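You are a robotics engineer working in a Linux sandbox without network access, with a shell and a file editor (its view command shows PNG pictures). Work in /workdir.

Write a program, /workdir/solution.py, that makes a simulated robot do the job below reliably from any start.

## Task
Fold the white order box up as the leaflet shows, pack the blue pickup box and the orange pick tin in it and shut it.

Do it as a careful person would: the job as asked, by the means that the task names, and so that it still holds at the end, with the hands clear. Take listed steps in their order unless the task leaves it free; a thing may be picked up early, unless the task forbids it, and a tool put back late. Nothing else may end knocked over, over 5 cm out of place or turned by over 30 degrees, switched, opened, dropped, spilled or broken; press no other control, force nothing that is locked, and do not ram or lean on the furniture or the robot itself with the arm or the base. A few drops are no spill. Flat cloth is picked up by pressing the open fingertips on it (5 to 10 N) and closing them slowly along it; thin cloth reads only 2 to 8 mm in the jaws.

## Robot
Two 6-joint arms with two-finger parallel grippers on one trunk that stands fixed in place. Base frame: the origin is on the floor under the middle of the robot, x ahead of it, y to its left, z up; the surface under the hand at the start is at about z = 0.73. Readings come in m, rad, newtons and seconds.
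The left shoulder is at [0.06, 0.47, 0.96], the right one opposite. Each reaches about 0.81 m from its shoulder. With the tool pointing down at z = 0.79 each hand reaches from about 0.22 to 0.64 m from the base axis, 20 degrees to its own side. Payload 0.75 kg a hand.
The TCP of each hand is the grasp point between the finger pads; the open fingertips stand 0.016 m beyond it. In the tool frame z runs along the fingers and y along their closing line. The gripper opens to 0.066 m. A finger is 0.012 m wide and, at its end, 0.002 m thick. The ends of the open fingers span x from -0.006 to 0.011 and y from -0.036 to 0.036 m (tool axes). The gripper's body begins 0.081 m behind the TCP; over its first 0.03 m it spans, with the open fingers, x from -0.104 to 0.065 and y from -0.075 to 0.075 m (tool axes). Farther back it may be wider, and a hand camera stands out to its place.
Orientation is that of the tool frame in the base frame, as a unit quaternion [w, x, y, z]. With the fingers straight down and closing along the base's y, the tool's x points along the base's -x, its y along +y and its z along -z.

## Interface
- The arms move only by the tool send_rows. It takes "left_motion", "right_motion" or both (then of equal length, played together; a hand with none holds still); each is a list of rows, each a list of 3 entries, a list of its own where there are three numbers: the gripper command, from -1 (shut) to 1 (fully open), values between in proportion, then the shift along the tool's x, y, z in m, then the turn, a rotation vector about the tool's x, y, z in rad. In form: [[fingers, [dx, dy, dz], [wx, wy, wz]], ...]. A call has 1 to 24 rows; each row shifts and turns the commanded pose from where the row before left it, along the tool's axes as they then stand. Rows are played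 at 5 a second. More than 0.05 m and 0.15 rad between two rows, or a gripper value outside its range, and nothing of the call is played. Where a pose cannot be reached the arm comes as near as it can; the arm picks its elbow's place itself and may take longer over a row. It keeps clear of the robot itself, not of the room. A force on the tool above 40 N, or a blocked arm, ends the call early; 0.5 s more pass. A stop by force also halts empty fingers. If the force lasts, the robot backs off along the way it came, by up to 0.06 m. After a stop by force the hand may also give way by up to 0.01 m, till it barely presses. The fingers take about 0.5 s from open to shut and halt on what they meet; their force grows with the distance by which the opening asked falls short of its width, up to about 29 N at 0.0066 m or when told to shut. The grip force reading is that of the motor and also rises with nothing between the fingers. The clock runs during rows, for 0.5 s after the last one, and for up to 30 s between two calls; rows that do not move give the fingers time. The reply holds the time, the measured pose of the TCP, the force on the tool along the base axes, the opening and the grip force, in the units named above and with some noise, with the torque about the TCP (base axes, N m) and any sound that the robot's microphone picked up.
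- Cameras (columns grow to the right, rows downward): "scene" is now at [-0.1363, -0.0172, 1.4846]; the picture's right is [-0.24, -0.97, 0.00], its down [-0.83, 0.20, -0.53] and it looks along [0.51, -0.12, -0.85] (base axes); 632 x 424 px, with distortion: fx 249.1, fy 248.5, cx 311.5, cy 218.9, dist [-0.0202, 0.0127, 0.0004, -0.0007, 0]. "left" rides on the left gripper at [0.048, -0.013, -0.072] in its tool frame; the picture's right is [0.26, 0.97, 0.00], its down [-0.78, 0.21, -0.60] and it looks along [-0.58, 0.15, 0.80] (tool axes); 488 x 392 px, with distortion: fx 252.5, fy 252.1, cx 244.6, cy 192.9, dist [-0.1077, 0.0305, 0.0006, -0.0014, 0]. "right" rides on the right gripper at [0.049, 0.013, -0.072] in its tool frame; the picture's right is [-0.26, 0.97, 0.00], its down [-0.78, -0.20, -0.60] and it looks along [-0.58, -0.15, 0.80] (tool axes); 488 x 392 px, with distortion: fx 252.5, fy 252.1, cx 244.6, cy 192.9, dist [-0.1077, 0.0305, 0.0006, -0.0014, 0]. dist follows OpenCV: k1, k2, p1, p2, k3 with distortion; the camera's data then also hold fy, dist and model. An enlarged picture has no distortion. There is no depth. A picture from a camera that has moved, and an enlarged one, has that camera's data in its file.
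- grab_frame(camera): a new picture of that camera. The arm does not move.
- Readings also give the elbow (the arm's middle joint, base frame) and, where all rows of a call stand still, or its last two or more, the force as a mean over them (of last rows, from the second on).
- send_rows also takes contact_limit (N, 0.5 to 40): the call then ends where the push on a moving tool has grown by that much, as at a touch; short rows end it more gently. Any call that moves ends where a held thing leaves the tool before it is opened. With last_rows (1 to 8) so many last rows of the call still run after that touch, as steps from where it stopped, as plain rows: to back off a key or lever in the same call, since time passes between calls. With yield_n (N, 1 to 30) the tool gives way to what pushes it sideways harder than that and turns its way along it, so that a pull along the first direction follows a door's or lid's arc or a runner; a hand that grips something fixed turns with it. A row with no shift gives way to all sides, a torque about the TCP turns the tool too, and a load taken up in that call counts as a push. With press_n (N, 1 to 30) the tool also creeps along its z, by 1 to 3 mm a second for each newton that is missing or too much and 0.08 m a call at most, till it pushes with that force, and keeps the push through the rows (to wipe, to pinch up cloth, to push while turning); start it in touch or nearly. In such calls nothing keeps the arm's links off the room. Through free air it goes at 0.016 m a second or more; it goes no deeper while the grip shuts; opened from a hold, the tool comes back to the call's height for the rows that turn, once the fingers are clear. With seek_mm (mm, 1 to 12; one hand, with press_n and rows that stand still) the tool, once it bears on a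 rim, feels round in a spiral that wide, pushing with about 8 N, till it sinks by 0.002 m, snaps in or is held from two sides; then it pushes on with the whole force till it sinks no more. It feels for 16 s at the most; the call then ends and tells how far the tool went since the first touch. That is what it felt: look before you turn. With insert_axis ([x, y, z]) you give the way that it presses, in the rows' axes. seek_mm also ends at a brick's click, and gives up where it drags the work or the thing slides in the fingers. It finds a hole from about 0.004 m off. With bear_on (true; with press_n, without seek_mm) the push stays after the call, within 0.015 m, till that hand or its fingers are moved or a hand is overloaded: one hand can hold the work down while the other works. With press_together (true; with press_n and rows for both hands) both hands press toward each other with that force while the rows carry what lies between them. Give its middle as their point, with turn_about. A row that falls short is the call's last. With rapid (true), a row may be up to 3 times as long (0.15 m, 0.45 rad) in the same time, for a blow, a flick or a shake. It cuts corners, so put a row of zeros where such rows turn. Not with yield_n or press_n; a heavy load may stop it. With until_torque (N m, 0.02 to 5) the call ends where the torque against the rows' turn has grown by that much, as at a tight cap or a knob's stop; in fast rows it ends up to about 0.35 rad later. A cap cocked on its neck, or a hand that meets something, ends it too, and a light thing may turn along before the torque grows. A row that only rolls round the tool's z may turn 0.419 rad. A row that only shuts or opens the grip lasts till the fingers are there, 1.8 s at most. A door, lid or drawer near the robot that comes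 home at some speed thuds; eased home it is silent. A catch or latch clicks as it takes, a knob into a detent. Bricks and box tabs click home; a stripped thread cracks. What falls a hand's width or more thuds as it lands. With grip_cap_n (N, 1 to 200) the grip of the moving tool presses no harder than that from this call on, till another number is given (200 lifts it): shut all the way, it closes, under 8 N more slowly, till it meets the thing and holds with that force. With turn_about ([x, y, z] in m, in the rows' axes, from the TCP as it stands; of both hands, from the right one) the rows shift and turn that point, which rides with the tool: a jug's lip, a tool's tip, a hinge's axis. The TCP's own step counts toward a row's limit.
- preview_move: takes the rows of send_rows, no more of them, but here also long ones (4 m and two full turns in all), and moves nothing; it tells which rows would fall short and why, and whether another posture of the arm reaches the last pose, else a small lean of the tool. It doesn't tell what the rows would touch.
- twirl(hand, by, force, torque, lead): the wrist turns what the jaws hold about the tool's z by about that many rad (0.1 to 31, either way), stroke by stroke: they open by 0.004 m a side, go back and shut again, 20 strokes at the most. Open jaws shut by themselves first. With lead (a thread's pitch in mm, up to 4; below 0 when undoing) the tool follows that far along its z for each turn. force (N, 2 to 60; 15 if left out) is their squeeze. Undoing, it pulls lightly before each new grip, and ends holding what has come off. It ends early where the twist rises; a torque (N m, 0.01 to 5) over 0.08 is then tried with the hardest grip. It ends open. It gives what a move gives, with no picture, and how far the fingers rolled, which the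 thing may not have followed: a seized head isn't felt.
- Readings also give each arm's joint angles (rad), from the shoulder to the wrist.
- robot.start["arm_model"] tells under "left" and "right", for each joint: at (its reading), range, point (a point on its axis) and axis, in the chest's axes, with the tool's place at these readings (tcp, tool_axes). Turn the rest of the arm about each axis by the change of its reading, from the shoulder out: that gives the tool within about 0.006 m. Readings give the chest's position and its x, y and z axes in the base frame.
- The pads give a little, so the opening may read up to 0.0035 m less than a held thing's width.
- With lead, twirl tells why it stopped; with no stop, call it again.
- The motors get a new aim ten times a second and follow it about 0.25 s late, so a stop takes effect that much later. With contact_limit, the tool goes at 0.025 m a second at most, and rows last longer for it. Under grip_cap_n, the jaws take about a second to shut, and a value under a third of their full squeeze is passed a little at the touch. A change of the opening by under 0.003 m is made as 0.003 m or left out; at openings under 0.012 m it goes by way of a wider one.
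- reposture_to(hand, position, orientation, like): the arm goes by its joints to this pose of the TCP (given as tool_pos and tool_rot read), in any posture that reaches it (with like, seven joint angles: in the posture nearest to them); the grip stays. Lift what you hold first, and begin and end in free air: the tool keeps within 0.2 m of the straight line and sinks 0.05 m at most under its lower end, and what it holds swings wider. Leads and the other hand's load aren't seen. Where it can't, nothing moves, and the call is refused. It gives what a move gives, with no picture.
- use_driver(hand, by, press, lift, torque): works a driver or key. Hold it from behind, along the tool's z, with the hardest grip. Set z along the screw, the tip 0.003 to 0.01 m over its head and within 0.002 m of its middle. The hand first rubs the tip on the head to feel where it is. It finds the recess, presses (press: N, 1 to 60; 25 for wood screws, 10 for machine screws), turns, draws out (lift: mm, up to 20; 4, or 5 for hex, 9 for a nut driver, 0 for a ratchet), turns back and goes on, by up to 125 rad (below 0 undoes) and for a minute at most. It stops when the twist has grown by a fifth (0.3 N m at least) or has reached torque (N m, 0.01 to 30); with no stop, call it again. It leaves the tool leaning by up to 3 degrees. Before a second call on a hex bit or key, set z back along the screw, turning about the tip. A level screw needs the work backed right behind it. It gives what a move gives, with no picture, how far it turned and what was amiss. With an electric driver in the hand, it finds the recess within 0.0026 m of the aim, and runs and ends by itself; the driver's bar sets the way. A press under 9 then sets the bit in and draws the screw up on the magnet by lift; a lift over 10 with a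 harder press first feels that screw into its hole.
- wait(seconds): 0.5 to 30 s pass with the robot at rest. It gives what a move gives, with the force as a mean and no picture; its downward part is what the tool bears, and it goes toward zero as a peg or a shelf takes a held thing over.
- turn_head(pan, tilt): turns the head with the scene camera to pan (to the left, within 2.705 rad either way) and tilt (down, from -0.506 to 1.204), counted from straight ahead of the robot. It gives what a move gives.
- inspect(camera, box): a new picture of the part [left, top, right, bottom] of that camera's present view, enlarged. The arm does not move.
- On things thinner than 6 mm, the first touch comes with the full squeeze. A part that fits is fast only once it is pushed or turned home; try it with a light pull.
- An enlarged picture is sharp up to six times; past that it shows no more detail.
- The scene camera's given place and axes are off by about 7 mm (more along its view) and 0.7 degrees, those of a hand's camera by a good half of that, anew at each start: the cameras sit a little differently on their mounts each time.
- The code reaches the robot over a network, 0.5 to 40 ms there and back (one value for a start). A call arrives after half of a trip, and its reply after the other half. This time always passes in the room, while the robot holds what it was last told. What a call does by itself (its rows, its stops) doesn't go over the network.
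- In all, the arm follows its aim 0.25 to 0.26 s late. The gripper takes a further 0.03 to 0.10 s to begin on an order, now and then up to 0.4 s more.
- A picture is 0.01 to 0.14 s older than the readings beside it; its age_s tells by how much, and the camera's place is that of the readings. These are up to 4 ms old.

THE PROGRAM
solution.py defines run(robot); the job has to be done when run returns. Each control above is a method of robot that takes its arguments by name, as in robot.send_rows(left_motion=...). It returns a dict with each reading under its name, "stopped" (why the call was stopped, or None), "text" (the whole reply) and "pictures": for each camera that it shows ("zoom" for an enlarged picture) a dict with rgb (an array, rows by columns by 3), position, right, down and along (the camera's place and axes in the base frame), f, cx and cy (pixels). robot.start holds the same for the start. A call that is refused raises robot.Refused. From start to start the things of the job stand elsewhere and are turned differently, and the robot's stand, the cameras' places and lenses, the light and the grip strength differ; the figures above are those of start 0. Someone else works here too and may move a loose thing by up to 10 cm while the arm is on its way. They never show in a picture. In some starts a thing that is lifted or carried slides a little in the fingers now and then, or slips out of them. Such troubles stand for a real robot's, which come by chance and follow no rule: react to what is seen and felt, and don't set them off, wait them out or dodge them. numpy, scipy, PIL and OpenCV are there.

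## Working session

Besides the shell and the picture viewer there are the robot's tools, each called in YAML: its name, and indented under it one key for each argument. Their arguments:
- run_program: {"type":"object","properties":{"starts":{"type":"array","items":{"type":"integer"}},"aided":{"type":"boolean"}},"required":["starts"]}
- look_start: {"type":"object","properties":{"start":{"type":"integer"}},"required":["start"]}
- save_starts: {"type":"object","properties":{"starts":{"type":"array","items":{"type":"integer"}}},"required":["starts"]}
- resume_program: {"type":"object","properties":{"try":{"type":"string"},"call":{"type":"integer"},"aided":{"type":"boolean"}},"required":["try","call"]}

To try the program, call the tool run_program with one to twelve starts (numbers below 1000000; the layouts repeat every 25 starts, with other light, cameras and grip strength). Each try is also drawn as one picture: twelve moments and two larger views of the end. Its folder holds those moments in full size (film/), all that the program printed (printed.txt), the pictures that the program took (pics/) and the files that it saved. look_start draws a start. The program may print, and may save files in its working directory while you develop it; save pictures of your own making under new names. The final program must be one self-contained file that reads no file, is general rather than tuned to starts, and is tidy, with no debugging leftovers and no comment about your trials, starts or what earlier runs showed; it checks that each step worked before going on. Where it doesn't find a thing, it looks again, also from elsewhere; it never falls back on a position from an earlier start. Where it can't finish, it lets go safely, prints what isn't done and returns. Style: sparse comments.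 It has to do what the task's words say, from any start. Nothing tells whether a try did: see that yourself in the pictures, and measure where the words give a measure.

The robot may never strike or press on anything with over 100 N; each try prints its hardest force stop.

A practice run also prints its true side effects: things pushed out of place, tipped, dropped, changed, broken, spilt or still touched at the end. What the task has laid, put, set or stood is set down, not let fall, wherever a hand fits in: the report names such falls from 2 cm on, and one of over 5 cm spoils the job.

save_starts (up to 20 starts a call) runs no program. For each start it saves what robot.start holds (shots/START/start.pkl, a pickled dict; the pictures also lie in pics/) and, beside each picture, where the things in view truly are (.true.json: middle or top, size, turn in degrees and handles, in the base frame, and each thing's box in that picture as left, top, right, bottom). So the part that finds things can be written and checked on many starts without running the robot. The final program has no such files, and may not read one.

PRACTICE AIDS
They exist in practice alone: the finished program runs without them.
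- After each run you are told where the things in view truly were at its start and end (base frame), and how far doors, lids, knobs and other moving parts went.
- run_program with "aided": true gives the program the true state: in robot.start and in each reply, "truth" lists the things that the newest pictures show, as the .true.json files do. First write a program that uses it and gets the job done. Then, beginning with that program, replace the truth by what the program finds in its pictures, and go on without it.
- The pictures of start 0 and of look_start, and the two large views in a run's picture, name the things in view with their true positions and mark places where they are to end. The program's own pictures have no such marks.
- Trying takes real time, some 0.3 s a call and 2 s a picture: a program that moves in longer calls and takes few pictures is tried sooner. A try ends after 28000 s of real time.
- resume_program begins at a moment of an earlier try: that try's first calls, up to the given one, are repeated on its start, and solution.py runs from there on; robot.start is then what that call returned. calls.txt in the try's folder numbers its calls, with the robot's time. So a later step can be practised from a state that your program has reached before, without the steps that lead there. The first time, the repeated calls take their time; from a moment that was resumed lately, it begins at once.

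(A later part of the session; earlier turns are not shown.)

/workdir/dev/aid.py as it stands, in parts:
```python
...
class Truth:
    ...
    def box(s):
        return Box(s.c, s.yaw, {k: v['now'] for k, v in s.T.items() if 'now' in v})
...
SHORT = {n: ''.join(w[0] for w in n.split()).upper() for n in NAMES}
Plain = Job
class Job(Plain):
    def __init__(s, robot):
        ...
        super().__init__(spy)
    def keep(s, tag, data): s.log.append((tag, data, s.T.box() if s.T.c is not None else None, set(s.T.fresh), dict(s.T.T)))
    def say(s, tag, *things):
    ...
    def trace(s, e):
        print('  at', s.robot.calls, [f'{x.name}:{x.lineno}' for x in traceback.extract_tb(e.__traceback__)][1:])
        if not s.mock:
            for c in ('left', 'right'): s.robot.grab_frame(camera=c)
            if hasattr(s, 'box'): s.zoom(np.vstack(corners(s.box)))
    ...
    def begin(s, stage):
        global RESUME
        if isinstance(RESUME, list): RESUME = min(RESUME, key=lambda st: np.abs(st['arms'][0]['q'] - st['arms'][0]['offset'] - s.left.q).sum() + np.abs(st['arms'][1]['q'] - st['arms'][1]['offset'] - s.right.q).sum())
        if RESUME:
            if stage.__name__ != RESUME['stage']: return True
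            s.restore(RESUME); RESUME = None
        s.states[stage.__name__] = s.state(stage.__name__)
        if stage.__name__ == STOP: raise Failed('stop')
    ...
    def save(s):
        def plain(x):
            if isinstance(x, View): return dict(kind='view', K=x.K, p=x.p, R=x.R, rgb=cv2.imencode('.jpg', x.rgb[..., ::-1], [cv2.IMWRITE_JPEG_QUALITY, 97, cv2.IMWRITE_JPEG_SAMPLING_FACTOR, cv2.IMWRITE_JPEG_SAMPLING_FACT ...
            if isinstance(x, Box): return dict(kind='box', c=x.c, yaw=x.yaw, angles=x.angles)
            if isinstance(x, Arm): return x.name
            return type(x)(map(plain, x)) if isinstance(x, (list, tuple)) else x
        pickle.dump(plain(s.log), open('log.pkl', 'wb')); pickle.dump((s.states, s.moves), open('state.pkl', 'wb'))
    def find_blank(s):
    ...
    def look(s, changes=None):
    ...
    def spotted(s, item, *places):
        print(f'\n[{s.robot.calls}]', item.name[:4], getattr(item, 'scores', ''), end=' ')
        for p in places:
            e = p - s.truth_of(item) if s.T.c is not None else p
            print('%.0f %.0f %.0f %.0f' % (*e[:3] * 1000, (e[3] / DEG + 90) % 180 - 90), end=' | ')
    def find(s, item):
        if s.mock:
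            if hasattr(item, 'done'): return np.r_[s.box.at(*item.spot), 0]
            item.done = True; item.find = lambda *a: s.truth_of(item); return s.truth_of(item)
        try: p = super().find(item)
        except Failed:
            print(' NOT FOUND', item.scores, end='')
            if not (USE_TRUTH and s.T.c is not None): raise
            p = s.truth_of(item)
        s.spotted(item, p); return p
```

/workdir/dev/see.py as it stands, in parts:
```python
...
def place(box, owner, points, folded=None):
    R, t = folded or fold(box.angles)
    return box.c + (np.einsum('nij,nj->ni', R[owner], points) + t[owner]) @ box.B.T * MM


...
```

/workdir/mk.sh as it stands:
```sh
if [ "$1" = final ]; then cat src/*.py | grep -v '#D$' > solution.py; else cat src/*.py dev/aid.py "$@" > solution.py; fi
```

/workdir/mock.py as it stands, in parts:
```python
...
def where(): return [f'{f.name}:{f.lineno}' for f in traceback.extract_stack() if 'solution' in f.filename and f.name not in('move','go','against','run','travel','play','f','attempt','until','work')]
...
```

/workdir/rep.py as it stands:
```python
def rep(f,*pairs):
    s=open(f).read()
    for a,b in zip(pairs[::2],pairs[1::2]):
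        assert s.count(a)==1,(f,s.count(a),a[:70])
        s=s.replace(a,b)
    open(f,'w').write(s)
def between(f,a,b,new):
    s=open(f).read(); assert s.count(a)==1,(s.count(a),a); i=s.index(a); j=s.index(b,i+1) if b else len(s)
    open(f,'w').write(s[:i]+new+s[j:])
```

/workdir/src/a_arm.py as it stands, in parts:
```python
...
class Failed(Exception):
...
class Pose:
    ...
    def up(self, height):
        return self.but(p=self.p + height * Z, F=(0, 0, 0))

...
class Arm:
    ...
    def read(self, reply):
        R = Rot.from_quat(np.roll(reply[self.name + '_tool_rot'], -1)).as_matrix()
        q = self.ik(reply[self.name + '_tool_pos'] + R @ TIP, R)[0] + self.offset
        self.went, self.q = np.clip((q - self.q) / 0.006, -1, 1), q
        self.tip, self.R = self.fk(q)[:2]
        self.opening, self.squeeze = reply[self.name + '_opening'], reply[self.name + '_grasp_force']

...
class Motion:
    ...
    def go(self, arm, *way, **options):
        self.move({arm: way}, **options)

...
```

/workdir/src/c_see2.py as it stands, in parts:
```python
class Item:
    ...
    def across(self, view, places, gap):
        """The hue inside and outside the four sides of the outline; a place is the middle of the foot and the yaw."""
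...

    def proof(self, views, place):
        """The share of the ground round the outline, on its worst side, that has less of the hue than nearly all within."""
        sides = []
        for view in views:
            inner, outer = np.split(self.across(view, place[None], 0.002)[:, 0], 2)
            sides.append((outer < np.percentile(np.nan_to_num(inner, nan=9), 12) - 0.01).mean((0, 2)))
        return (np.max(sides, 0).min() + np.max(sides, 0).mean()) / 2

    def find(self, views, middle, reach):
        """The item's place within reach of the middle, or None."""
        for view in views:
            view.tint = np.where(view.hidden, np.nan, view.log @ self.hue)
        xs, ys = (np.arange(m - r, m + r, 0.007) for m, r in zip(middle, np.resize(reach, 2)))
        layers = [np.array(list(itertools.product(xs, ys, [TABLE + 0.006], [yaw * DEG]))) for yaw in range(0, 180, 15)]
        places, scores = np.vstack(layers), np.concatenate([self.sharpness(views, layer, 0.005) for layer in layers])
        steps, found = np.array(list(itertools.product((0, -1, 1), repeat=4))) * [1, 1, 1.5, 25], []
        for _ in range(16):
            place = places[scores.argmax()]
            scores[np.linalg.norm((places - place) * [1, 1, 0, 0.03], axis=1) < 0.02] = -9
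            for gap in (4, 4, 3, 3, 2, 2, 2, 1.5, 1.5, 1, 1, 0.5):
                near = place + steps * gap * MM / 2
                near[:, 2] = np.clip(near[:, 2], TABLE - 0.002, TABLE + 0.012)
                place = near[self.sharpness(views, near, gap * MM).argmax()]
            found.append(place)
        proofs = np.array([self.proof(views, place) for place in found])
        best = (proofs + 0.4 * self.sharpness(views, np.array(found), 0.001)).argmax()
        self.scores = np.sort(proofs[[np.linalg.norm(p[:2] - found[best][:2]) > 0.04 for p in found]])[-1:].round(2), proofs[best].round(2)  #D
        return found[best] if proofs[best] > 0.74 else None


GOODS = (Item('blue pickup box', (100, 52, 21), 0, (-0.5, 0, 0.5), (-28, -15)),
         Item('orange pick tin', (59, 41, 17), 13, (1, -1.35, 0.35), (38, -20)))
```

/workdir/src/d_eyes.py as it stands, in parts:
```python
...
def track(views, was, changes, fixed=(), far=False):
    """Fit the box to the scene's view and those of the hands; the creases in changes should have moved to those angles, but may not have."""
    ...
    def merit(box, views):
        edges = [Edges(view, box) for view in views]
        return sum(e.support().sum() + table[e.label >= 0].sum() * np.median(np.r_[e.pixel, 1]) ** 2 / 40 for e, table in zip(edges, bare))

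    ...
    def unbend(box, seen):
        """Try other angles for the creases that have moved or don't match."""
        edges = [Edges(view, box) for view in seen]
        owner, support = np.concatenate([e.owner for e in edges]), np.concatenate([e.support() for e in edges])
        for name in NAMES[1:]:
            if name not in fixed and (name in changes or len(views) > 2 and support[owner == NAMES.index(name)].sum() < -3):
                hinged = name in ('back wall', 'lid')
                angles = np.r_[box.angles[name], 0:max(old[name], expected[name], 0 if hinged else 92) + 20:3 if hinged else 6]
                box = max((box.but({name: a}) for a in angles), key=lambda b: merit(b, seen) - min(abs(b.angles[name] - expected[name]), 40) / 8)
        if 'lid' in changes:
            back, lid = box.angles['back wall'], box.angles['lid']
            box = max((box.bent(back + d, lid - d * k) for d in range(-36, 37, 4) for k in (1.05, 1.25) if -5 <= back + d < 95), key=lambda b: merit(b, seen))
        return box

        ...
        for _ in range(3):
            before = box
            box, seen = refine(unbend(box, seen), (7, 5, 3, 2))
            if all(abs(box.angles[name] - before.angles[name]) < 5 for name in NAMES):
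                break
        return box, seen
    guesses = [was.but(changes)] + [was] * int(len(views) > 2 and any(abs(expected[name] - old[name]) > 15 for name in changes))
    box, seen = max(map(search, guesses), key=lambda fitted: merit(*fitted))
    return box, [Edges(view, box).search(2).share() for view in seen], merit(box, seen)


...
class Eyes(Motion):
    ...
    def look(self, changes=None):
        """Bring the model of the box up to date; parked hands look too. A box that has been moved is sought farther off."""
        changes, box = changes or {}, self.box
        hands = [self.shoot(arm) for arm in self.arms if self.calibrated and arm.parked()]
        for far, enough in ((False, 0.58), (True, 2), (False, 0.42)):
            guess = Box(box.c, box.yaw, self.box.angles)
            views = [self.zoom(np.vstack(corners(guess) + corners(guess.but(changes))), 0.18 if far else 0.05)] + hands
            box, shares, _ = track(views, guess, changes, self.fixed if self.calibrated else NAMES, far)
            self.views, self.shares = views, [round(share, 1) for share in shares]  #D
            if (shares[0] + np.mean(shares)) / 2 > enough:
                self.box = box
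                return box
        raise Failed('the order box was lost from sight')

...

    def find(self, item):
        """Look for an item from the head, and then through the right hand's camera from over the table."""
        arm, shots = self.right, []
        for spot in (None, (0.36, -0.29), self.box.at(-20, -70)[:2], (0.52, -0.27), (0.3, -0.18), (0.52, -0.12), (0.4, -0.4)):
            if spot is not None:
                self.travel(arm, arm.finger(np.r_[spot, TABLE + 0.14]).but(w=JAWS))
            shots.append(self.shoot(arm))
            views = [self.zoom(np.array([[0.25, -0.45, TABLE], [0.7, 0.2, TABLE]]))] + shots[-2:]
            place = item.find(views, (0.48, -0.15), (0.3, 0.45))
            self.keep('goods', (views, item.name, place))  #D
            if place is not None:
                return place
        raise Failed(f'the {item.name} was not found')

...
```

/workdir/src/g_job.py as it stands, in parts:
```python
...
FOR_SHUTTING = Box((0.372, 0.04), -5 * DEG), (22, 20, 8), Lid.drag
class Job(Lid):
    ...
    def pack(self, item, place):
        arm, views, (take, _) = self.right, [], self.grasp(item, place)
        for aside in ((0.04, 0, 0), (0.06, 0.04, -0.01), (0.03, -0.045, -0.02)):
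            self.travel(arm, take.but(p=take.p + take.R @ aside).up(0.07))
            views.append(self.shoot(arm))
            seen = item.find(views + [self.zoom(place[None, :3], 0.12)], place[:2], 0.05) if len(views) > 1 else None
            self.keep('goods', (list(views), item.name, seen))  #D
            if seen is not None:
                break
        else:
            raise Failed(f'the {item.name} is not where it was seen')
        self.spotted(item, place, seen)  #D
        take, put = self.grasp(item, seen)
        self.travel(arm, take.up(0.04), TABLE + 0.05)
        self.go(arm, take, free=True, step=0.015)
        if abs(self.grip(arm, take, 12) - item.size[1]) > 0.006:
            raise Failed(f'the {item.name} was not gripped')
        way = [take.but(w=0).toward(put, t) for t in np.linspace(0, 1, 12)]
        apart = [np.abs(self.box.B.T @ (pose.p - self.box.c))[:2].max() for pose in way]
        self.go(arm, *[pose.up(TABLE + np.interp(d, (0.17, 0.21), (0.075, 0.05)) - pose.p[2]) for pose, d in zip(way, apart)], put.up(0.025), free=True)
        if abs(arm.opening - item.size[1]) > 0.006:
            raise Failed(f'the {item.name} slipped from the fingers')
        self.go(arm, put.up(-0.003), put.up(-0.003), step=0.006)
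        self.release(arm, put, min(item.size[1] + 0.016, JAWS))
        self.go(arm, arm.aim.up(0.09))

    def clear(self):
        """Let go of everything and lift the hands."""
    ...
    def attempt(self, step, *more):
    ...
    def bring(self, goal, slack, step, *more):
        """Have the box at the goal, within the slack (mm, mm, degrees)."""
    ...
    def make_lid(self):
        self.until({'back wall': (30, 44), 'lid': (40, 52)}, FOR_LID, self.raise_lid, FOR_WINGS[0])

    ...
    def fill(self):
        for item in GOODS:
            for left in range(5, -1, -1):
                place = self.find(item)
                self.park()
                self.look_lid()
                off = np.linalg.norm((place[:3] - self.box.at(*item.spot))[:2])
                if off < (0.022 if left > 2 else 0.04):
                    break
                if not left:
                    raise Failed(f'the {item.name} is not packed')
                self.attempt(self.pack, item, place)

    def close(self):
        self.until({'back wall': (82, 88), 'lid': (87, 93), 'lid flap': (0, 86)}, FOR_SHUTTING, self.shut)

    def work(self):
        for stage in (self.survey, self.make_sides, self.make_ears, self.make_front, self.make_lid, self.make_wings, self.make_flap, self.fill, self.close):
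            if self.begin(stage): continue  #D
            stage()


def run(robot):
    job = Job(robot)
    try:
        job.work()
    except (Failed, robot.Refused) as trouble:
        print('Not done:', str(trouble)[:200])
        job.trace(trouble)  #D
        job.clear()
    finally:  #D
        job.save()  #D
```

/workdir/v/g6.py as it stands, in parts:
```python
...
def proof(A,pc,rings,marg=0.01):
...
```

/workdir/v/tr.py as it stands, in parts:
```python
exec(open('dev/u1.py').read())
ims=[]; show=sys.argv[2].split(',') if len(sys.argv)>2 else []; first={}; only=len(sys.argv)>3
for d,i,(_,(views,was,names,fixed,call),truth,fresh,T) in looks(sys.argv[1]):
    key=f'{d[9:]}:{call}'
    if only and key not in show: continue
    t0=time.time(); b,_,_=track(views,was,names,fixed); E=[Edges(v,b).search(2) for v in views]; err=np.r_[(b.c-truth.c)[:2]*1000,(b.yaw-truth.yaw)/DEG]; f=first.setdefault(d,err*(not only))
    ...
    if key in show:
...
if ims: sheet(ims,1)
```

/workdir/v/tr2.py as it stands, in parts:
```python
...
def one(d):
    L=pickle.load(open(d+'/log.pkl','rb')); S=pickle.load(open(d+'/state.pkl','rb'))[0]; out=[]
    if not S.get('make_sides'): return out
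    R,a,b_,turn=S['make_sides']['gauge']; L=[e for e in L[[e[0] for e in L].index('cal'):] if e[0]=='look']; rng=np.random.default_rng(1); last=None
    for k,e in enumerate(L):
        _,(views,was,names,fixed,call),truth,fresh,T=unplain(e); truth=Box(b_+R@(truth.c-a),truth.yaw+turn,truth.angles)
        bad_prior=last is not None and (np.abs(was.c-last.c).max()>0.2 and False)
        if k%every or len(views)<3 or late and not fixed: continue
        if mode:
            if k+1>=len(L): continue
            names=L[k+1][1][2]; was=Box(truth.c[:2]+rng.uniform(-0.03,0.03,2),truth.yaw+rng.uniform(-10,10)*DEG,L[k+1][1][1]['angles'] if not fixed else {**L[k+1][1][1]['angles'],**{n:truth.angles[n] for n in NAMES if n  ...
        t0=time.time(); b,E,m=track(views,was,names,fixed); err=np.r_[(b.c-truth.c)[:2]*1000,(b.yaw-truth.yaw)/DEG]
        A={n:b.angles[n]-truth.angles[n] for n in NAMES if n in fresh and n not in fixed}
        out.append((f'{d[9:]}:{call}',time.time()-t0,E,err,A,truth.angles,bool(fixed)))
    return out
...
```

View /workdir/v/m.png

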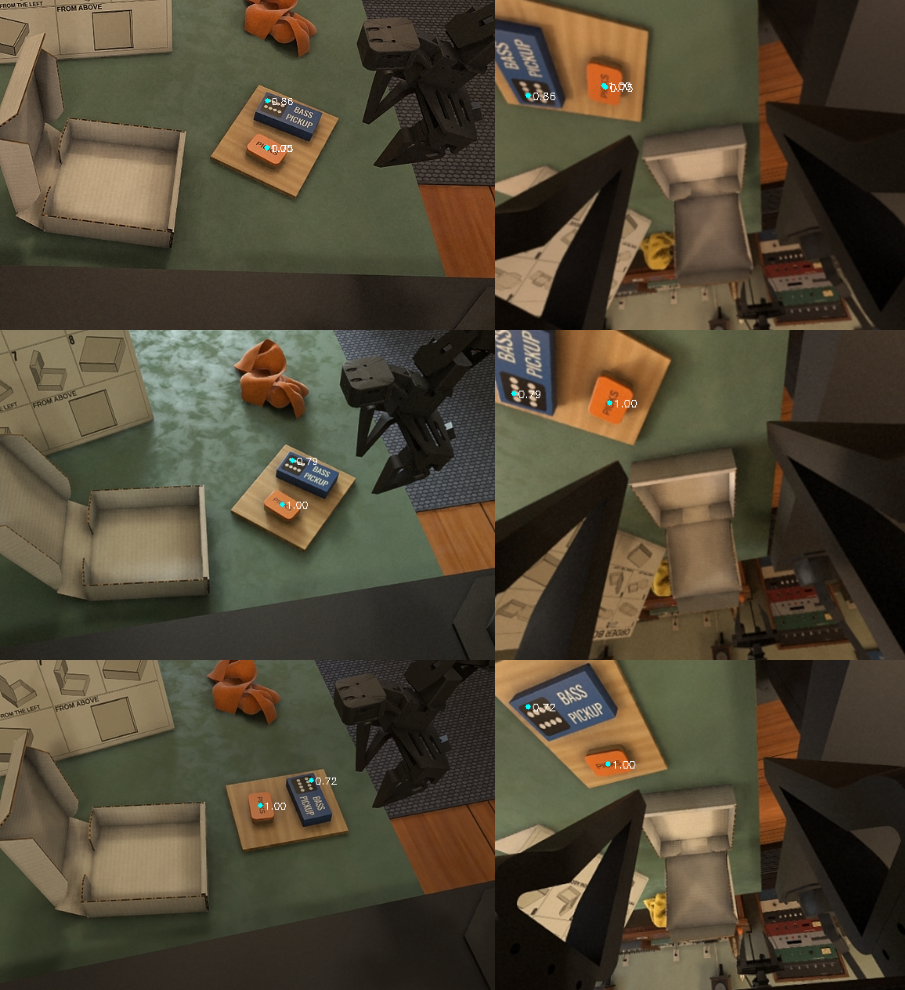

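```bash
cd /workdir && cat > v/p.py <<'EOF'
from rep import *
between('src/c_see2.py', '    def proof(self', '    def find(self', '''    def proof(self, views, place):
        """The share of the ground round the outline, on its worst side, that has less of the hue than most of the rim within."""
        sides = []
        for view in views:
            _, rim, *outer = self.across(view, place[None], 0.002)[:, 0]
            sides.append((np.array(outer) < np.percentile(np.nan_to_num(rim, nan=9), 25) - 0.025).mean((0, 2)))
        return (np.max(sides, 0).min() + np.max(sides, 0).mean()) / 2

''')
rep('src/c_see2.py', '''    def find(self, views, middle, reach):
        """The item's place within reach of the middle, or None."""''', '''    def find(self, views, middle, reach, taken=()):
        """The item's place within reach of the middle, or None; it isn't sought where other items are known to lie."""''')
rep('src/c_see2.py', '''        steps, found =''', '''        for other in taken:
            scores[np.linalg.norm(places[:, :2] - other[:2], axis=1) < 0.046] = -9
        steps, found =''')
rep('src/d_eyes.py', 'def find(self, item):', 'def find(self, item, taken):')
rep('src/d_eyes.py', "item.find(views, (0.48, -0.15), (0.3, 0.45))", "item.find(views, (0.48, -0.15), (0.3, 0.45), taken)")
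rep('src/d_eyes.py', "for view in seen], merit(box, seen)", "for view in seen]")
rep('src/d_eyes.py', "box, shares, _ = track(", "box, shares = track(")
rep('src/g_job.py', '''        for item in GOODS:
            for left''', '''        packed = []
        for item in GOODS:
            for left''')
rep('src/g_job.py', "place = self.find(item)", "place = self.find(item, packed)")
rep('src/g_job.py', '''                self.attempt(self.pack, item, place)
''', '''                self.attempt(self.pack, item, place)
            packed.append(place)
''')
rep('dev/aid.py', 'def find(s, item):', 'def find(s, item, taken):')
rep('dev/aid.py', 'super().find(item)', 'super().find(item, taken)')
rep('dev/aid.py', "getattr(item, 'scores', '')", "np.hstack(getattr(item, 'scores', [0]))")
EOF
cat rep.py; PYTHONPATH=. python v/p.py; sed -i 's/b,E,m=track/b,E=track/' v/tr2.py v/tr.py; cat > v/g9.py <<'EOF'
exec(open('v/g6.py').read().split("for name in")[0])
blue={(r[0],r[1]):r[7] for r in res if r[2][0]=='b'}
import sys
for name in ('blue pickup box','orange pick tin'):
    P,N=[],[]
    for run,i,n,d,ya,A,sh,c in res:
        if n!=name or run=='084_start21' or (run=='084_start17' and n[0]=='o'): continue
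        p=proof(A,25,[1],.025); good=(d<0.012)&(ya<15); bad=d>0.04
        if good.any(): k=np.where(good)[0][(p+0.4*sh)[good].argmax()]; P.append(p[k])
        N.append((p[bad].max(initial=0).round(2),run,i))
    print(np.round(np.sort(P)[:6],2),sorted(N)[-9:])
EOF
python v/g9.py | sed 's/np.float64//g'
```

```text
def rep(f,*pairs):
    s=open(f).read()
    for a,b in zip(pairs[::2],pairs[1::2]):
        assert s.count(a)==1,(f,s.count(a),a[:70])
        s=s.replace(a,b)
    open(f,'w').write(s)
def between(f,a,b,new):
    s=open(f).read(); assert s.count(a)==1,(s.count(a),a); i=s.index(a); j=s.index(b,i+1) if b else len(s)
    open(f,'w').write(s[:i]+new+s[j:])
[0.88 0.88 1.   1.   1.   1.  ] [((0.48), '086_start16', 0), ((0.49), '086_start16', 6), ((0.5), '084_start17', 6), ((0.5), '084_start17', 7), ((0.5), '086_start5', 3), ((0.55), '086_start12', 7), ((0.55), '086_start5', 0), ((0.6), '084_start6', 9), ((0.66), '086_start12', 3)]
[0.81 0.85 0.85 1.   1.   1.  ] [((0.59), '086_start19', 0), ((0.6), '086_start24', 0), ((0.61), '083_start33', 6), ((0.66), '086_start8', 0), ((0.79), '086_start0', 0), ((0.85), '083_start33', 0), ((0.85), '084_start18', 0), ((0.86), '086_start18', 0), ((0.88), '086_start8', 7)]
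```

```bash
cd /workdir && for d in runs/086_* runs/084_start6 runs/084_start17 runs/083_start33; do tail -n 1 $d/printed.txt | cut -c1-80; done; cat > v/p.py <<'EOF'
from rep import *
between('src/g_job.py', '    def close(self):', None, '''    def close(self):
        for _ in range(4):
            if self.box.angles['back wall'] + self.box.angles['lid'] < 140:
                self.bring(*FOR_SHUTTING)
            self.attempt(self.shut)
            angles = self.look({'back wall': 88, 'lid': 93, 'lid flap': 86}).angles
            if angles['back wall'] > 80 and angles['back wall'] + angles['lid'] > 178:
                return
        raise Failed('the lid stands open')


def run(robot):
    job = Job(robot)
    stages = [('finding the box', job.survey), ('sides', job.make_sides), ('ears', job.make_ears), ('front wall', job.make_front),
              ('back wall', job.make_lid), ('wings', job.make_wings), ('flap', job.make_flap), ('packing', job.fill), ('shutting', job.close)]
    for done, (_, stage) in enumerate(stages):
        try:
            if job.begin(stage): continue  #D
            stage()
        except (Failed, robot.Refused) as trouble:
            job.trace(trouble)  #D
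            job.clear()
            print(f'Not done: {", ".join(name for name, _ in stages[done:])} ({str(trouble)[:200]})')
            job.save()  #D
            return
        except Exception: job.save(); raise  #D
    job.save()  #D
''')
rep('src/g_job.py', "'lid': (40, 52)}", "'lid': (35, 52)}")
rep('dev/aid.py', "def keep(s, tag, data): s.log.append((tag, data, s.T.box() if s.T.c is not None else None, set(s.T.fresh), dict(s.T.T)))",
 "def keep(s, tag, data): s.log.append(plain((tag, data, s.T.box() if s.T.c is not None else None, set(s.T.fresh), dict(s.T.T))))")
s=open('dev/aid.py').read(); i=s.index('        def plain(x):'); j=s.index("        pickle.dump(plain(s.log)")
body=''.join(l[8:]+'\n' for l in s[i:j].splitlines())
s=s[:i]+s[j:]; s=s.replace('pickle.dump(plain(s.log)','pickle.dump(s.log').replace('Plain = Job\n',body+'Plain = Job\n')
open('dev/aid.py','w').write(s)
rep('src/g_job.py', '''            raise Failed(f'the {item.name} was not gripped')
''', '''            raise Failed(f'the {item.name} was not gripped')
        print('held', end=' ', flush=True)  #D
''', '''        self.go(arm, put.up(-0.003), put''', '''        print('over', end=' ', flush=True)  #D
        self.go(arm, put.up(-0.003), put''', '''        self.go(arm, arm.aim.up(0.09))
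''', '''        print('put', end=' ', flush=True)  #D
        self.go(arm, arm.aim.up(0.09))
''')
EOF
PYTHONPATH=. python v/p.py; sh mk.sh; python mock.py 10 | cut -c1-200 | grep -E "UNRE|TOO|Err|FAIL|line|Not done|start"; rm -f log.pkl state.pkl; grep -n "work()" *.py dev/aid.py | head
```

```text
[948] 386 32 -10 BW88 L95 LF84;
[898] 381 37 -10 BW86 L96 LF72 !LF85-13;
[930] 382 28 -11 BW88 L95 LF70 !LF85-15;
[878] 364 22 -8 BW86 L96 LF84;
[903] 377 29 -9 BW86 L96 LF85;
[837] oran (array([0.25]), np.float64(1.0)) -1 3 1 0 | 0 2 0 -0 | 
[823] blue (array([0.29]), np.float64(1.0)) 2 3 -3 -0 | 1 1 -4 -0 | 
[905] 380 30 -8 BW87 L96 LF71 !LF85-15;
[959] 378 38 -9 BW94 L88 LF71 ERR 1 7 -0.3 !BW88+7 !L94-6 !LF85-14;[0.7, 0.5, 0.
[911] 377 35 -9 BW86 L96 LF72 !LF85-13;
[877] 379 26 -5 BW86 L97 LF82;
[875] 373 26 -6 BW86 L97 LF82 !LF85-4;
[1006] 370 24 -6 BW86 L96 LF86;
UNR == start 10
```

run_program:
  starts: [21,23,51,52,53,54,59,61,64,65,70,72]
  aided: true

```text
start 21: the program ran to its end; ended at 931 s after 945 calls; force stops 0; side effects: none; picture: runs/087_start21/film.png
truly, at the start (base frame, m): white order box middle [0.407, 0.057, 0.731], turned 9.0 degrees; blue pickup box middle [0.437, -0.261, 0.749], turned 71.0 degrees; white order box inside top [0.407, 0.058, 0.733], turned 9.0 degrees; orange pick tin middle [0.517, -0.294, 0.747], turned 63.0 degrees; order board middle [0.476, -0.277, 0.734], turned 68.0 degrees; white order box left side middle [0.292, 0.038, 0.731], turned to 0.0 degrees (shut 90.0, open 0.0); white order box inner wall middle [0.436, -0.119, 0.731], turned to -0.0 degrees (shut 90.0, open 0.0); white order box left front ear middle [0.312, -0.083, 0.731], turned to -0.0 degrees (shut 90.0, open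 0.0); white order box front wall middle [0.427, -0.064, 0.731], turned to -0.0 degrees (shut 90.0, open 0.0); white order box wall top middle [0.431, -0.092, 0.731], turned to -0.0 degrees (shut 90.0, open 0.0); white order box left back ear middle [0.273, 0.158, 0.731], turned to 0.0 degrees (shut 90.0, open 0.0); white order box back wall middle [0.388, 0.177, 0.731], turned to -0.0 degrees (shut 90.0, open 0.0); white order box right side middle [0.522, 0.075, 0.731], turned to 0.0 degrees (shut 90.0, open 0.0); white order box right front ear middle [0.542, -0.046, 0.731], turned to -0.0 degrees (shut 90.0, open 0.0); white order box right back ear middle [0.503, 0.195, 0.731], turned to 0.0 degrees (shut 90.0, open 0.0); white order box lid middle [0.369, 0.292, 0.731], turned to -0.0 degrees (shut 90.0, open 0.0)
truly, at the end (base frame, m): white order box middle [0.378, 0.027, 0.731], turned -6.0 degrees; order board middle [0.476, -0.277, 0.734], turned 68.0 degrees; white order box wall top middle [0.368, -0.066, 0.782], turned to 75.7 degrees (shut 90.0, open 0.0); white order box front wall middle [0.368, -0.069, 0.757], turned to 89.6 degrees (shut 90.0, open 0.0); white order box left front ear middle [0.306, -0.059, 0.757], turned to 89.6 degrees (shut 90.0, open 0.0); white order box inner wall middle [0.368, -0.062, 0.759], turned to 103.2 degrees (shut 90.0, open 0.0); white order box lid flap middle [0.369, -0.057, 0.754], turned to 85.4 degrees (shut 90.0, open 0.0); white order box lid middle [0.379, 0.034, 0.778], turned to 94.4 degrees (shut 90.0, open 0.0); white order box left side middle [0.287, 0.037, 0.757], turned to 89.6 degrees (shut 90.0, open 0.0); white order box left lid wing middle [0.296, 0.04, 0.759], turned to 102.6 degrees (shut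 90.0, open 0.0); white order box right lid wing middle [0.461, 0.023, 0.759], turned to 102.5 degrees (shut 90.0, open 0.0); white order box right side middle [0.469, 0.018, 0.757], turned to 89.6 degrees (shut 90.0, open 0.0); white order box back wall middle [0.388, 0.124, 0.757], turned to 87.7 degrees (shut 90.0, open 0.0)
truly, parts that move: white order box left side turns from 90 (shut) to 0 (open) degrees: 0 at the start, 0 to 138.9 on the way, 89.6 at the end; white order box inner wall turns from 90 (shut) to 0 (open) degrees: -0 at the start, -0 to 111.7 on the way, 103.2 at the end; white order box left front ear turns from 90 (shut) to 0 (open) degrees: -0 at the start, -8.8 to 167.2 on the way, 89.6 at the end; white order box front wall turns from 90 (shut) to 0 (open) degrees: -0 at the start, -0 to 90.5 on the way, 89.6 at the end; white order box wall top turns from 90 (shut) to 0 (open) degrees: -0 at the start, -0.1 to 82 on the way, 75.7 at the end; white order box left back ear turns from 90 (shut) to 0 (open) degrees: 0 at the start, -8.8 to 169.6 on the way, 89.8 at the end; white order box back wall turns from 90 (shut) to 0 (open) degrees: -0 at the start, -2.8 to 90.5 on the way, 87.7 at the end; white order box right side turns from 90 (shut) to 0 (open) degrees: 0 at the start, 0 to 135.2 on the way, 89.6 at the end
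gaged 50 [49, 1] w0/52; pried RS33 w0/52;
[97] 434 114 12 RS8; engaged 48 [48, -1] w51/0; pried LS25 w51/0;
[121] 435 115 12 LS4; engaged 46 [44, -1] w51/0; pried LS28 w51/0;
[145] 436 116 12 LS6; engaged 46 [47, -1] w38/0; swept RS135 w37/0;
[179] 431 116 14 RS69; engaged 48 [48, 1] w0/37; swept LS130 w0/36;
[211] 439 120 17 LS64;
[222] 436 117 14 ; swept LS139 w0/36;
[250] 437 117 14 LS75;
[261] 413 109 2 ;
[272] 400 108 -1 ; half RBE64 RS82 -3 w60/0; round RBE167 w16/0;
[293] 400 109 -1 RBE87; half LBE69 LS83 -1 w60/0; round LBE170 w14/0;
[314] 401 110 -1 LBE91; half RFE58 RS73 2 w0/60; round RFE165 w0/15;
[335] 401 109 -1 RFE88;
[346] 396 110 -2 ; half LFE62 LS87 1 w0/60; round LFE167 w0/15;
[367] 396 110 -2 LFE90; tipped LS92 FW40 w3/0;
[389] 397 102 -7 LS91 FW15; over FW90 WT59 IW14 w3/57; down FW89 WT73 IW81 LFE90 RFE90 w4/33; vice FW90 WT68 IW112 w4/9; press 0 WT71 [91.0, 0.0, 41.0] w0/9;   heard: click, click

[450] 405 98 -8 ; gripped ? L-1 LF1 w2/8; A BW90 L21 LF1 w2/9; B ? L100 LF-14 0 8 w2/8;
[506] 337 16 -89 BW43 L51;[0.8, 0.6, 0.5] taken BW43 L55 LLW0 w2/66; in [-1, -1] [0, -1] w2/30; pinched RLW1 w2/2; rolled BW42 L54 LLW135 w2/2; (left the tool) w24/2; (left the tool) w16/2; (left the tool) w9/2; in [-1, 2] [0, 2] w9/2; pinched LLW172 w5/2;
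[599] 336 17 -89 BW44 L51 LLW108 !LLW100+8;[0.8, 0.7, 0.5] taken BW42 L56 RLW-0 w64/2; in [0, -2] [-4, -2] w9/2; pinched LLW172 w6/2; rolled BW40 L56 RLW134 w7/2; (left the tool) w6/24; (left the tool) w6/16; (left the tool) w6/6; in [2, 3] [1, 1] w6/6; pinched RLW172 w6/5;
[724] 340 21 -88 BW42 L54 LLW107 RLW102;[0.8, 0.6, 0.5] in [1, 0] [3, -1] w2/10; pinched RLW172 w2/6; folded BW44 L48 LF24 w2/6; folded BW43 L48 LF115 w2/6; folded BW42 L48 LF53 w2/6;
[807] 373 62 -7 BW39 L53 LF45;
[828] 373 37 -6 BW38 L52;[0.8, 0.8, 0.5]
[830] blue [0.28 1.  ] 2 2 -2 0 | 
[833] 373 37 -6 BW38 L52;
[842] blue [0.32 1.  ] 2 2 -2 0 | 1 2 -1 -0 | held over put 
[864] blue [0.24 1.  ] 1 1 -2 -1 | 
[867] 374 38 -6 BW38 L52;[0.8, 0.7, 0.5]
[869] oran [0.44 1.  ] 0 2 1 1 | 
[872] 374 38 -6 BW37 L53;[0.8, 0.8, 0.5]
[881] oran [0.15 1.  ] 0 2 1 1 | 1 2 -1 -0 | held over put 
[905] oran [0.44 1.  ] -2 1 3 -1 | 
[908] 375 38 -5 BW37 L53; lowered BW90 L62 LLW103 RLW103 LF46 w66/0; tuck 19 BW86 L75 LLW103 RLW103 LF107 w66/66; tuck 17 BW86 L76 LLW103 RLW103 LF117 w66/66; tuck 10 BW86 L82 LLW103 RLW102 LF117 w66/66; tuck 10 BW89 L83 LLW103 RLW102 LF93 w65/66; tuck 7 BW87 L87 LLW103 RLW102 LF91 w65/66;
[945] 375 28 -6 BW86 L96 LF85;

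start 23: the program ran to its end; ended at 859 s after 880 calls; force stops 0; side effects: none; picture: runs/087_start23/film.png
truly, at the start (base frame, m): white order box middle [0.407, 0.106, 0.731], turned 15.0 degrees; blue pickup box middle [0.458, -0.27, 0.749], turned 140.0 degrees; white order box inside top [0.407, 0.108, 0.733], turned 15.0 degrees; orange pick tin middle [0.518, -0.207, 0.747], turned 132.0 degrees; order board middle [0.487, -0.239, 0.734], turned 137.0 degrees; white order box inner wall middle [0.452, -0.066, 0.731], turned to 0.0 degrees (shut 90.0, open 0.0); white order box wall top middle [0.445, -0.039, 0.731], turned to -0.0 degrees (shut 90.0, open 0.0); white order box left front ear middle [0.325, -0.042, 0.731], turned to -0.0 degrees (shut 90.0, open 0.0); white order box front wall middle [0.438, -0.012, 0.731], turned to -0.0 degrees (shut 90.0, open 0.0); white order box left side middle [0.294, 0.077, 0.731], turned to 0.0 degrees (shut 90.0, open 0.0); white order box left back ear middle [0.264, 0.194, 0.731], turned to 0.0 degrees (shut 90.0, open 0.0); white order box back wall middle [0.377, 0.224, 0.731], turned to -0.0 degrees (shut 90.0, open 0.0); white order box right front ear middle [0.551, 0.017, 0.731], turned to -0.0 degrees (shut 90.0, open 0.0); white order box left lid wing middle [0.243, 0.313, 0.731], turned to 0.0 degrees (shut 90.0, open 0.0); white order box right side middle [0.52, 0.135, 0.731], turned to 0.0 degrees (shut 90.0, open 0.0); white order box lid middle [0.347, 0.337, 0.731], turned to 0.0 degrees (shut 90.0, open 0.0)
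truly, at the end (base frame, m): white order box middle [0.371, 0.024, 0.731], turned -8.0 degrees; white order box wall top middle [0.358, -0.069, 0.782], turned to 83.6 degrees (shut 90.0, open 0.0); order board middle [0.487, -0.239, 0.734], turned 137.0 degrees; white order box front wall middle [0.357, -0.072, 0.757], turned to 89.5 degrees (shut 90.0, open 0.0); white order box inner wall middle [0.358, -0.065, 0.758], turned to 95.5 degrees (shut 90.0, open 0.0); white order box lid flap middle [0.359, -0.061, 0.754], turned to 85.4 degrees (shut 90.0, open 0.0); white order box lid middle [0.372, 0.031, 0.778], turned to 94.4 degrees (shut 90.0, open 0.0); white order box left side middle [0.28, 0.036, 0.757], turned to 89.6 degrees (shut 90.0, open 0.0); white order box left lid wing middle [0.289, 0.039, 0.759], turned to 102.6 degrees (shut 90.0, open 0.0); white order box right lid wing middle [0.453, 0.017, 0.759], turned to 102.6 degrees (shut 90.0, open 0.0); white order box right side middle [0.461, 0.011, 0.757], turned to 89.6 degrees (shut 90.0, open 0.0); white order box back wall middle [0.384, 0.12, 0.757], turned to 87.7 degrees (shut 90.0, open 0.0)
truly, parts that move: white order box inner wall turns from 90 (shut) to 0 (open) degrees: 0 at the start, 0 to 110.4 on the way, 95.5 at the end; white order box wall top turns from 90 (shut) to 0 (open) degrees: -0 at the start, -0.1 to 98 on the way, 83.6 at the end; white order box left front ear turns from 90 (shut) to 0 (open) degrees: -0 at the start, -1.4 to 170.2 on the way, 89.6 at the end; white order box front wall turns from 90 (shut) to 0 (open) degrees: -0 at the start, -0 to 90.7 on the way, 89.5 at the end; white order box left side turns from 90 (shut) to 0 (open) degrees: 0 at the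 start, 0 to 134.5 on the way, 89.6 at the end; white order box left back ear turns from 90 (shut) to 0 (open) degrees: 0 at the start, -1 to 169.9 on the way, 89.7 at the end; white order box back wall turns from 90 (shut) to 0 (open) degrees: -0 at the start, -2.8 to 90.5 on the way, 87.7 at the end; white order box right front ear turns from 90 (shut) to 0 (open) degrees: -0 at the start, -1.4 to 170.4 on the way, 89.6 at the end

[5] found405 104 14  ERR -2 -4 -0.6;
[14] 436 115 13  ERR -3 -5 -0.0; cal 0.7 w66/66;
[72] calibrated439 119 13 ;
[77] 439 119 13 ; engaged 50 [49, 1] w0/51; pried RS33 w0/50;
[97] 441 119 13 RS8; engaged 48 [48, 0] w50/0; pried LS33 w50/0;
[121] 440 119 14 LS8; engaged 46 [48, 0] w38/0; swept RS135 w37/0;
[155] 435 119 16 RS69;
[166] 436 118 13 ; engaged 47 [48, 1] w0/38; swept LS134 w0/36;
[198] 443 119 17 LS68;
[211] 408 109 2 ;
[222] 398 108 -1 ; half RBE64 RS80 -3 w60/0; round RBE168 w15/0;
[243] 398 108 -1 RBE87; half LBE70 LS81 -2 w60/0; round LBE170 w15/0;
[264] 398 109 -1 LBE91; half RFE61 RS77 -2 w0/60; round RFE170 w0/14;
[285] 399 108 -1 RFE94; half LFE64 LS86 1 w0/60; round LFE170 w0/14;
[306] 399 108 -1 LFE95; tipped LS92 FW42 w3/0;
[328] 399 101 -6 LS91 FW16; over FW91 WT66 IW14 w3/57; down FW90 WT97 IW60 LFE91 RFE91 w4/34; vice FW90 WT70 IW110 w4/9; press 0 WT76 [93.0, -0.0, 45.0] w0/8;   heard: click, click

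[389] 415 99 -8 ; gripped ? L-1 LF0 w2/8; A BW90 L23 LF0 w2/9; B ? L96 LF-15 2 6 w2/8;
[443] 343 15 -87 BW42 L47;
[464] 331 9 -89 BW41 L47; taken BW44 L55 LLW1 w2/66; in [-2, -3] [0, -1] w2/30; pinched RLW1 w2/2; rolled BW42 L55 LLW135 w2/2; (left the tool) w16/2; (left the tool) w8/2; in [-2, 1] [0, 2] w13/2; pinched LLW172 w5/2;
[555] 331 7 -90 BW41 L49 LLW103; taken BW45 L53 RLW-0 w64/2; in [0, 3] [-2, -2] w7/2; pinched LLW172 w6/2; rolled BW41 L53 RLW131 w7/2; (left the tool) w5/24; (left the tool) w5/15; (left the tool) w5/11; (left the tool) w5/10; in [-1, -1] [3, -2] w5/9; pinched RLW172 w5/6;
[682] 333 5 -89 BW42 L50 LLW105 RLW104; in [-2, -1] [4, -2] w2/9; pinched RLW172 w2/7; folded BW46 L46 LF23 w2/7; folded BW45 L47 LF114 w2/7; folded BW44 L48 LF52 w2/7;
[765] 373 33 -8 BW39 L49 LF54;
[767] blue [0.35 1.  ] 1 3 -3 -0 | 
[770] 373 33 -8 BW39 L49;
[779] blue [0.38 1.  ] 1 3 -3 -0 | -0 1 -4 -0 | held over put 
[801] blue [0.32 1.  ] -1 2 -0 -1 | 
[804] 373 33 -8 BW39 L49;
[806] oran [0.36 1.  ] -0 1 -1 -1 | 
[809] 373 33 -8 BW39 L49;
[816] oran [1.] -0 1 -1 -1 | -0 1 -1 -0 | held over put 
[840] oran [0.4 1. ] 1 1 -1 0 | 
[843] 375 32 -8 BW39 L50; lowered BW90 L60 LLW103 RLW103 LF54 w65/0; tuck 19 BW86 L75 LLW103 RLW103 LF102 w65/66; tuck 17 BW86 L76 LLW103 RLW103 LF114 w65/66; tuck 10 BW86 L83 LLW103 RLW103 LF115 w66/66; tuck 10 BW87 L84 LLW103 RLW103 LF91 w64/66; tuck 7 BW87 L88 LLW103 RLW103 LF90 w64/66;
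[880] 372 25 -8 BW86 L97 LF81 !LF85-4;

start 51: the program ran to its end; ended at 919 s after 938 calls; force stops 0; side effects: none; picture: runs/087_start51/film.png
truly, at the start (base frame, m): white order box middle [0.33, 0.038, 0.731], turned 33.0 degrees; blue pickup box middle [0.468, -0.269, 0.749], turned 49.0 degrees; white order box inside top [0.329, 0.039, 0.733], turned 33.0 degrees; orange pick tin middle [0.53, -0.33, 0.747], turned 41.0 degrees; order board middle [0.498, -0.299, 0.734], turned 46.0 degrees; white order box left side middle [0.232, -0.025, 0.731], turned to 0.0 degrees (shut 90.0, open 0.0); white order box back wall middle [0.264, 0.14, 0.731], turned to -0.0 degrees (shut 90.0, open 0.0); white order box left back ear middle [0.166, 0.077, 0.731], turned to 0.0 degrees (shut 90.0, open 0.0); white order box front wall middle [0.396, -0.064, 0.731], turned to -0.0 degrees (shut 90.0, open 0.0); white order box left front ear middle [0.298, -0.128, 0.731], turned to 0.0 degrees (shut 90.0, open 0.0); white order box right side middle [0.428, 0.101, 0.731], turned to -0.0 degrees (shut 90.0, open 0.0); white order box wall top middle [0.411, -0.088, 0.731], turned to -0.0 degrees (shut 90.0, open 0.0); white order box right back ear middle [0.362, 0.203, 0.731], turned to 0.0 degrees (shut 90.0, open 0.0); white order box inner wall middle [0.426, -0.112, 0.731], turned to -0.0 degrees (shut 90.0, open 0.0); white order box right front ear middle [0.494, -0.002, 0.731], turned to -0.0 degrees (shut 90.0, open 0.0); white order box lid middle [0.201, 0.238, 0.731], turned to 0.0 degrees (shut 90.0, open 0.0)
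truly, at the end (base frame, m): white order box middle [0.375, 0.029, 0.731], turned -10.0 degrees; white order box wall top middle [0.359, -0.063, 0.782], turned to 81.1 degrees (shut 90.0, open 0.0); white order box front wall middle [0.358, -0.066, 0.757], turned to 89.5 degrees (shut 90.0, open 0.0); order board middle [0.498, -0.299, 0.734], turned 46.0 degrees; white order box left front ear middle [0.297, -0.051, 0.757], turned to 89.6 degrees (shut 90.0, open 0.0); white order box inner wall middle [0.359, -0.059, 0.758], turned to 98.1 degrees (shut 90.0, open 0.0); white order box lid flap middle [0.36, -0.054, 0.754], turned to 85.4 degrees (shut 90.0, open 0.0); white order box lid middle [0.376, 0.036, 0.778], turned to 94.4 degrees (shut 90.0, open 0.0); white order box left side middle [0.285, 0.046, 0.757], turned to 89.6 degrees (shut 90.0, open 0.0); white order box left lid wing middle [0.295, 0.048, 0.759], turned to 102.7 degrees (shut 90.0, open 0.0); white order box right lid wing middle [0.457, 0.019, 0.759], turned to 102.6 degrees (shut 90.0, open 0.0); white order box right side middle [0.465, 0.013, 0.757], turned to 89.6 degrees (shut 90.0, open 0.0); yellow band t-shirt middle [0.655, 0.564, 0.765], its own corners (two of the hem, then the upper outer ends) [[0.65, 0.483, 0.732], [0.632, 0.559, 0.731], [0.753, 0.58, 0.731], [0.582, 0.503, 0.733]], the middle of its top edge [0.708, 0.656, 0.732], 17% lying open; white order box back wall middle [0.392, 0.126, 0.757], turned to 87.7 degrees (shut 90.0, open 0.0)
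truly, parts that move: white order box left side turns from 90 (shut) to 0 (open) degrees: 0 at the start, -0.1 to 140 on the way, 89.6 at the end; white order box back wall turns from 90 (shut) to 0 (open) degrees: -0 at the start, -3.5 to 90.5 on the way, 87.7 at the end; white order box left back ear turns from 90 (shut) to 0 (open) degrees: 0 at the start, -10.3 to 167.7 on the way, 89.7 at the end; white order box front wall turns from 90 (shut) to 0 (open) degrees: -0 at the start, -0 to 90.5 on the way, 89.5 at the end; white order box left front ear turns from 90 (shut) to 0 (open) degrees: 0 at the start, -10.3 to 164.9 on the way, 89.6 at the end; white order box right side turns from 90 (shut) to 0 (open) degrees: -0 at the start, -0 to 134.7 on the way, 89.6 at the end; white order box wall top turns from 90 (shut) to 0 (open) degrees: -0 at the start, -0.1 to 98.2 on the way, 81.1 at the end; white order box right back ear turns from 90 (shut) to 0 (open) degrees: 0 at the start, -1.1 to 167.4 on the way, 89.6 at the end
3 -13 0.5;
[25] 441 114 15  ERR -2 -13 0.7; cal 0.8 w66/66;
[81] calibrated443 129 15 ;
[86] 443 129 15 ; engaged 50 [48, 1] w0/51; pried RS3 w0/49;
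[106] 445 130 15 RS5;
[117] 438 121 13 ; engaged 49 [49, -1] w52/0; pried LS31 w52/0;
[141] 439 122 13 LS7; engaged 48 [47, -1] w37/0; swept RS135 w36/0;
[175] 433 123 16 RS68;
[186] 435 119 13 ; engaged 48 [47, 1] w0/37; swept LS124 w0/36;
[218] 446 119 18 LS61;
[229] 440 117 13 ; swept LS140 w0/36;
[257] 441 117 14 LS74;
[268] 415 108 3 ;
[279] 404 108 -0 ;
[290] 399 108 -2 ; half RBE66 RS80 -4 w60/0; round RBE167 w15/0;
[311] 399 109 -1 RBE87; half LBE67 LS84 0 w60/0; round LBE168 w14/0;
[332] 399 110 -2 LBE88; half RFE52 RS78 2 w0/60; round RFE168 w0/16;
[353] 399 109 -2 RFE90; half LFE60 LS87 3 w0/60; round LFE165 w0/15;
[374] 399 109 -2 LFE88; tipped LS92 FW40 w3/0;
[398] 399 100 -7 LS90 FW15; over FW90 WT66 IW14 w3/56; down FW90 WT97 IW60 LFE90 RFE90 w3/34; vice FW90 WT69 IW111 w3/9;   heard: click, click
 press 2 WT81 [90.0, 2.0, 45.0] w0/9;
[453] 404 98 -7 ; gripped ? L-2 LF0 w2/8; A BW90 L21 LF1 w2/9; B ? L95 LF-15 4 6 w2/8;
[507] 343 14 -88 BW40 L45;
[528] 333 9 -90 BW40 L44; taken BW46 L52 LLW-0 w2/66; in [-1, -2] [-1, 1] w2/30; pinched RLW1 w2/2; rolled BW44 L52 LLW136 w2/2; in [1, -2] [-3, -2] w8/2; pinched LLW172 w6/2;
[615] 336 7 -92 BW41 L47 LLW99; taken BW44 L54 RLW0 w64/2; (left the tool) w14/2; in [1, -2] [-3, -1] w12/2; pinched LLW172 w6/2; rolled BW42 L54 RLW134 w7/2; (left the tool) w6/26; (left the tool) w6/15; (left the tool) w6/10; (left the tool) w6/9; in [3, 3] [-2, 2] w6/9; pinched RLW172 w6/5;
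[742] 341 13 -91 BW40 L48 LLW108 RLW99 !LLW104+4; (left the tool) w2/16; in [-1, -1] [0, 1] w2/8; pinched RLW172 w2/7; folded BW44 L49 LF23 w2/7; folded BW44 L49 LF113 w2/7; folded BW43 L48 LF53 w2/7;
[827] 377 41 -9 BW36 L48 LF49;
[829] blue [0.29 1.  ] 2 2 -4 -0 | 
[832] 377 41 -9 BW37 L48;
[839] blue [0.31 1.  ] 2 2 -4 -0 | -1 2 -2 -0 | held over put 
[859] blue [0.26 1.  ] 1 1 -2 0 | 
[862] 378 42 -9 BW36 L48;
[864] oran [0.3 1. ] 1 0 -3 -3 | 
[867] 378 42 -9 BW36 L48;
[876] oran [0.26 1.  ] 1 0 -3 -3 | 0 1 -1 0 | held over put 
[898] oran [0.28 1.  ] 1 2 -3 0 | 
[901] 378 42 -9 BW36 L48; lowered BW90 L58 LLW103 RLW103 LF50 w66/0; tuck 19 BW86 L75 LLW103 RLW103 LF107 w66/66; tuck 17 BW86 L76 LLW103 RLW103 LF117 w66/66; tuck 10 BW86 L82 LLW103 RLW103 LF117 w66/66; tuck 10 BW87 L84 LLW103 RLW103 LF91 w65/66; tuck 7 BW87 L89 LLW103 RLW103 LF90 w65/66;
[938] 378 34 -9 BW88 L95 LF72 !LF85-14;

start 52: the program ran to its end; ended at 865 s after 875 calls; force stops 0; side effects: none; picture: runs/087_start52/film.png
truly, at the start (base frame, m): white order box middle [0.447, 0.052, 0.731], turned -11.0 degrees; blue pickup box middle [0.461, -0.251, 0.749], turned 5.0 degrees; white order box inside top [0.448, 0.054, 0.733], turned -11.0 degrees; orange pick tin middle [0.465, -0.338, 0.747], turned -3.0 degrees; white order box left side middle [0.333, 0.075, 0.731], turned to 0.0 degrees (shut 90.0, open 0.0); white order box left front ear middle [0.31, -0.045, 0.731], turned to -0.0 degrees (shut 90.0, open 0.0); order board middle [0.463, -0.293, 0.734], turned 2.0 degrees; white order box left back ear middle [0.356, 0.194, 0.731], turned to 0.0 degrees (shut 90.0, open 0.0); white order box front wall middle [0.424, -0.067, 0.731], turned to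 -0.0 degrees (shut 90.0, open 0.0); white order box back wall middle [0.471, 0.172, 0.731], turned to -0.0 degrees (shut 90.0, open 0.0); white order box wall top middle [0.419, -0.095, 0.731], turned to -0.0 degrees (shut 90.0, open 0.0); white order box inner wall middle [0.413, -0.122, 0.731], turned to 0.0 degrees (shut 90.0, open 0.0); white order box right side middle [0.562, 0.03, 0.731], turned to 0.0 degrees (shut 90.0, open 0.0); white order box right front ear middle [0.538, -0.09, 0.731], turned to -0.0 degrees (shut 90.0, open 0.0); white order box right back ear middle [0.585, 0.149, 0.731], turned to 0.0 degrees (shut 90.0, open 0.0); white order box left lid wing middle [0.389, 0.31, 0.731], turned to 0.0 degrees (shut 90.0, open 0.0)
truly, at the end (base frame, m): white order box middle [0.379, 0.037, 0.731], turned -9.0 degrees; order board middle [0.463, -0.293, 0.734], turned 2.0 degrees; white order box wall top middle [0.365, -0.056, 0.782], turned to 81.4 degrees (shut 90.0, open 0.0); white order box front wall middle [0.364, -0.059, 0.757], turned to 89.5 degrees (shut 90.0, open 0.0); white order box left front ear middle [0.303, -0.046, 0.757], turned to 89.6 degrees (shut 90.0, open 0.0); white order box inner wall middle [0.365, -0.052, 0.758], turned to 97.7 degrees (shut 90.0, open 0.0); white order box lid flap middle [0.366, -0.047, 0.754], turned to 85.4 degrees (shut 90.0, open 0.0); white order box lid middle [0.38, 0.044, 0.778], turned to 94.4 degrees (shut 90.0, open 0.0); white order box left side middle [0.289, 0.051, 0.757], turned to 89.6 degrees (shut 90.0, open 0.0); white order box left lid wing middle [0.298, 0.054, 0.759], turned to 102.6 degrees (shut 90.0, open 0.0); white order box right lid wing middle [0.462, 0.028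, 0.759], turned to 102.6 degrees (shut 90.0, open 0.0); white order box right side middle [0.47, 0.022, 0.757], turned to 89.6 degrees (shut 90.0, open 0.0); white order box back wall middle [0.395, 0.133, 0.757], turned to 87.7 degrees (shut 90.0, open 0.0)
truly, parts that move: white order box left side turns from 90 (shut) to 0 (open) degrees: 0 at the start, 0 to 134.4 on the way, 89.6 at the end; white order box left front ear turns from 90 (shut) to 0 (open) degrees: -0 at the start, -1.4 to 166 on the way, 89.6 at the end; white order box left back ear turns from 90 (shut) to 0 (open) degrees: 0 at the start, -0.8 to 168.6 on the way, 89.8 at the end; white order box front wall turns from 90 (shut) to 0 (open) degrees: -0 at the start, -0 to 90.6 on the way, 89.5 at the end; white order box back wall turns from 90 (shut) to 0 (open) degrees: -0 at the start, -3.2 to 90.5 on the way, 87.7 at the end; white order box wall top turns from 90 (shut) to 0 (open) degrees: -0 at the start, -0.1 to 98.3 on the way, 81.4 at the end; white order box inner wall turns from 90 (shut) to 0 (open) degrees: 0 at the start, 0 to 110.7 on the way, 97.7 at the end; white order box right side turns from 90 (shut) to 0 (open) degrees: 0 at the start, 0 to 135 on the way, 89.6 at the end

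[5] found444 53 -11  ERR -4 -1 0.5;
[16] 442 122 8  ERR -5 -2 0.5;
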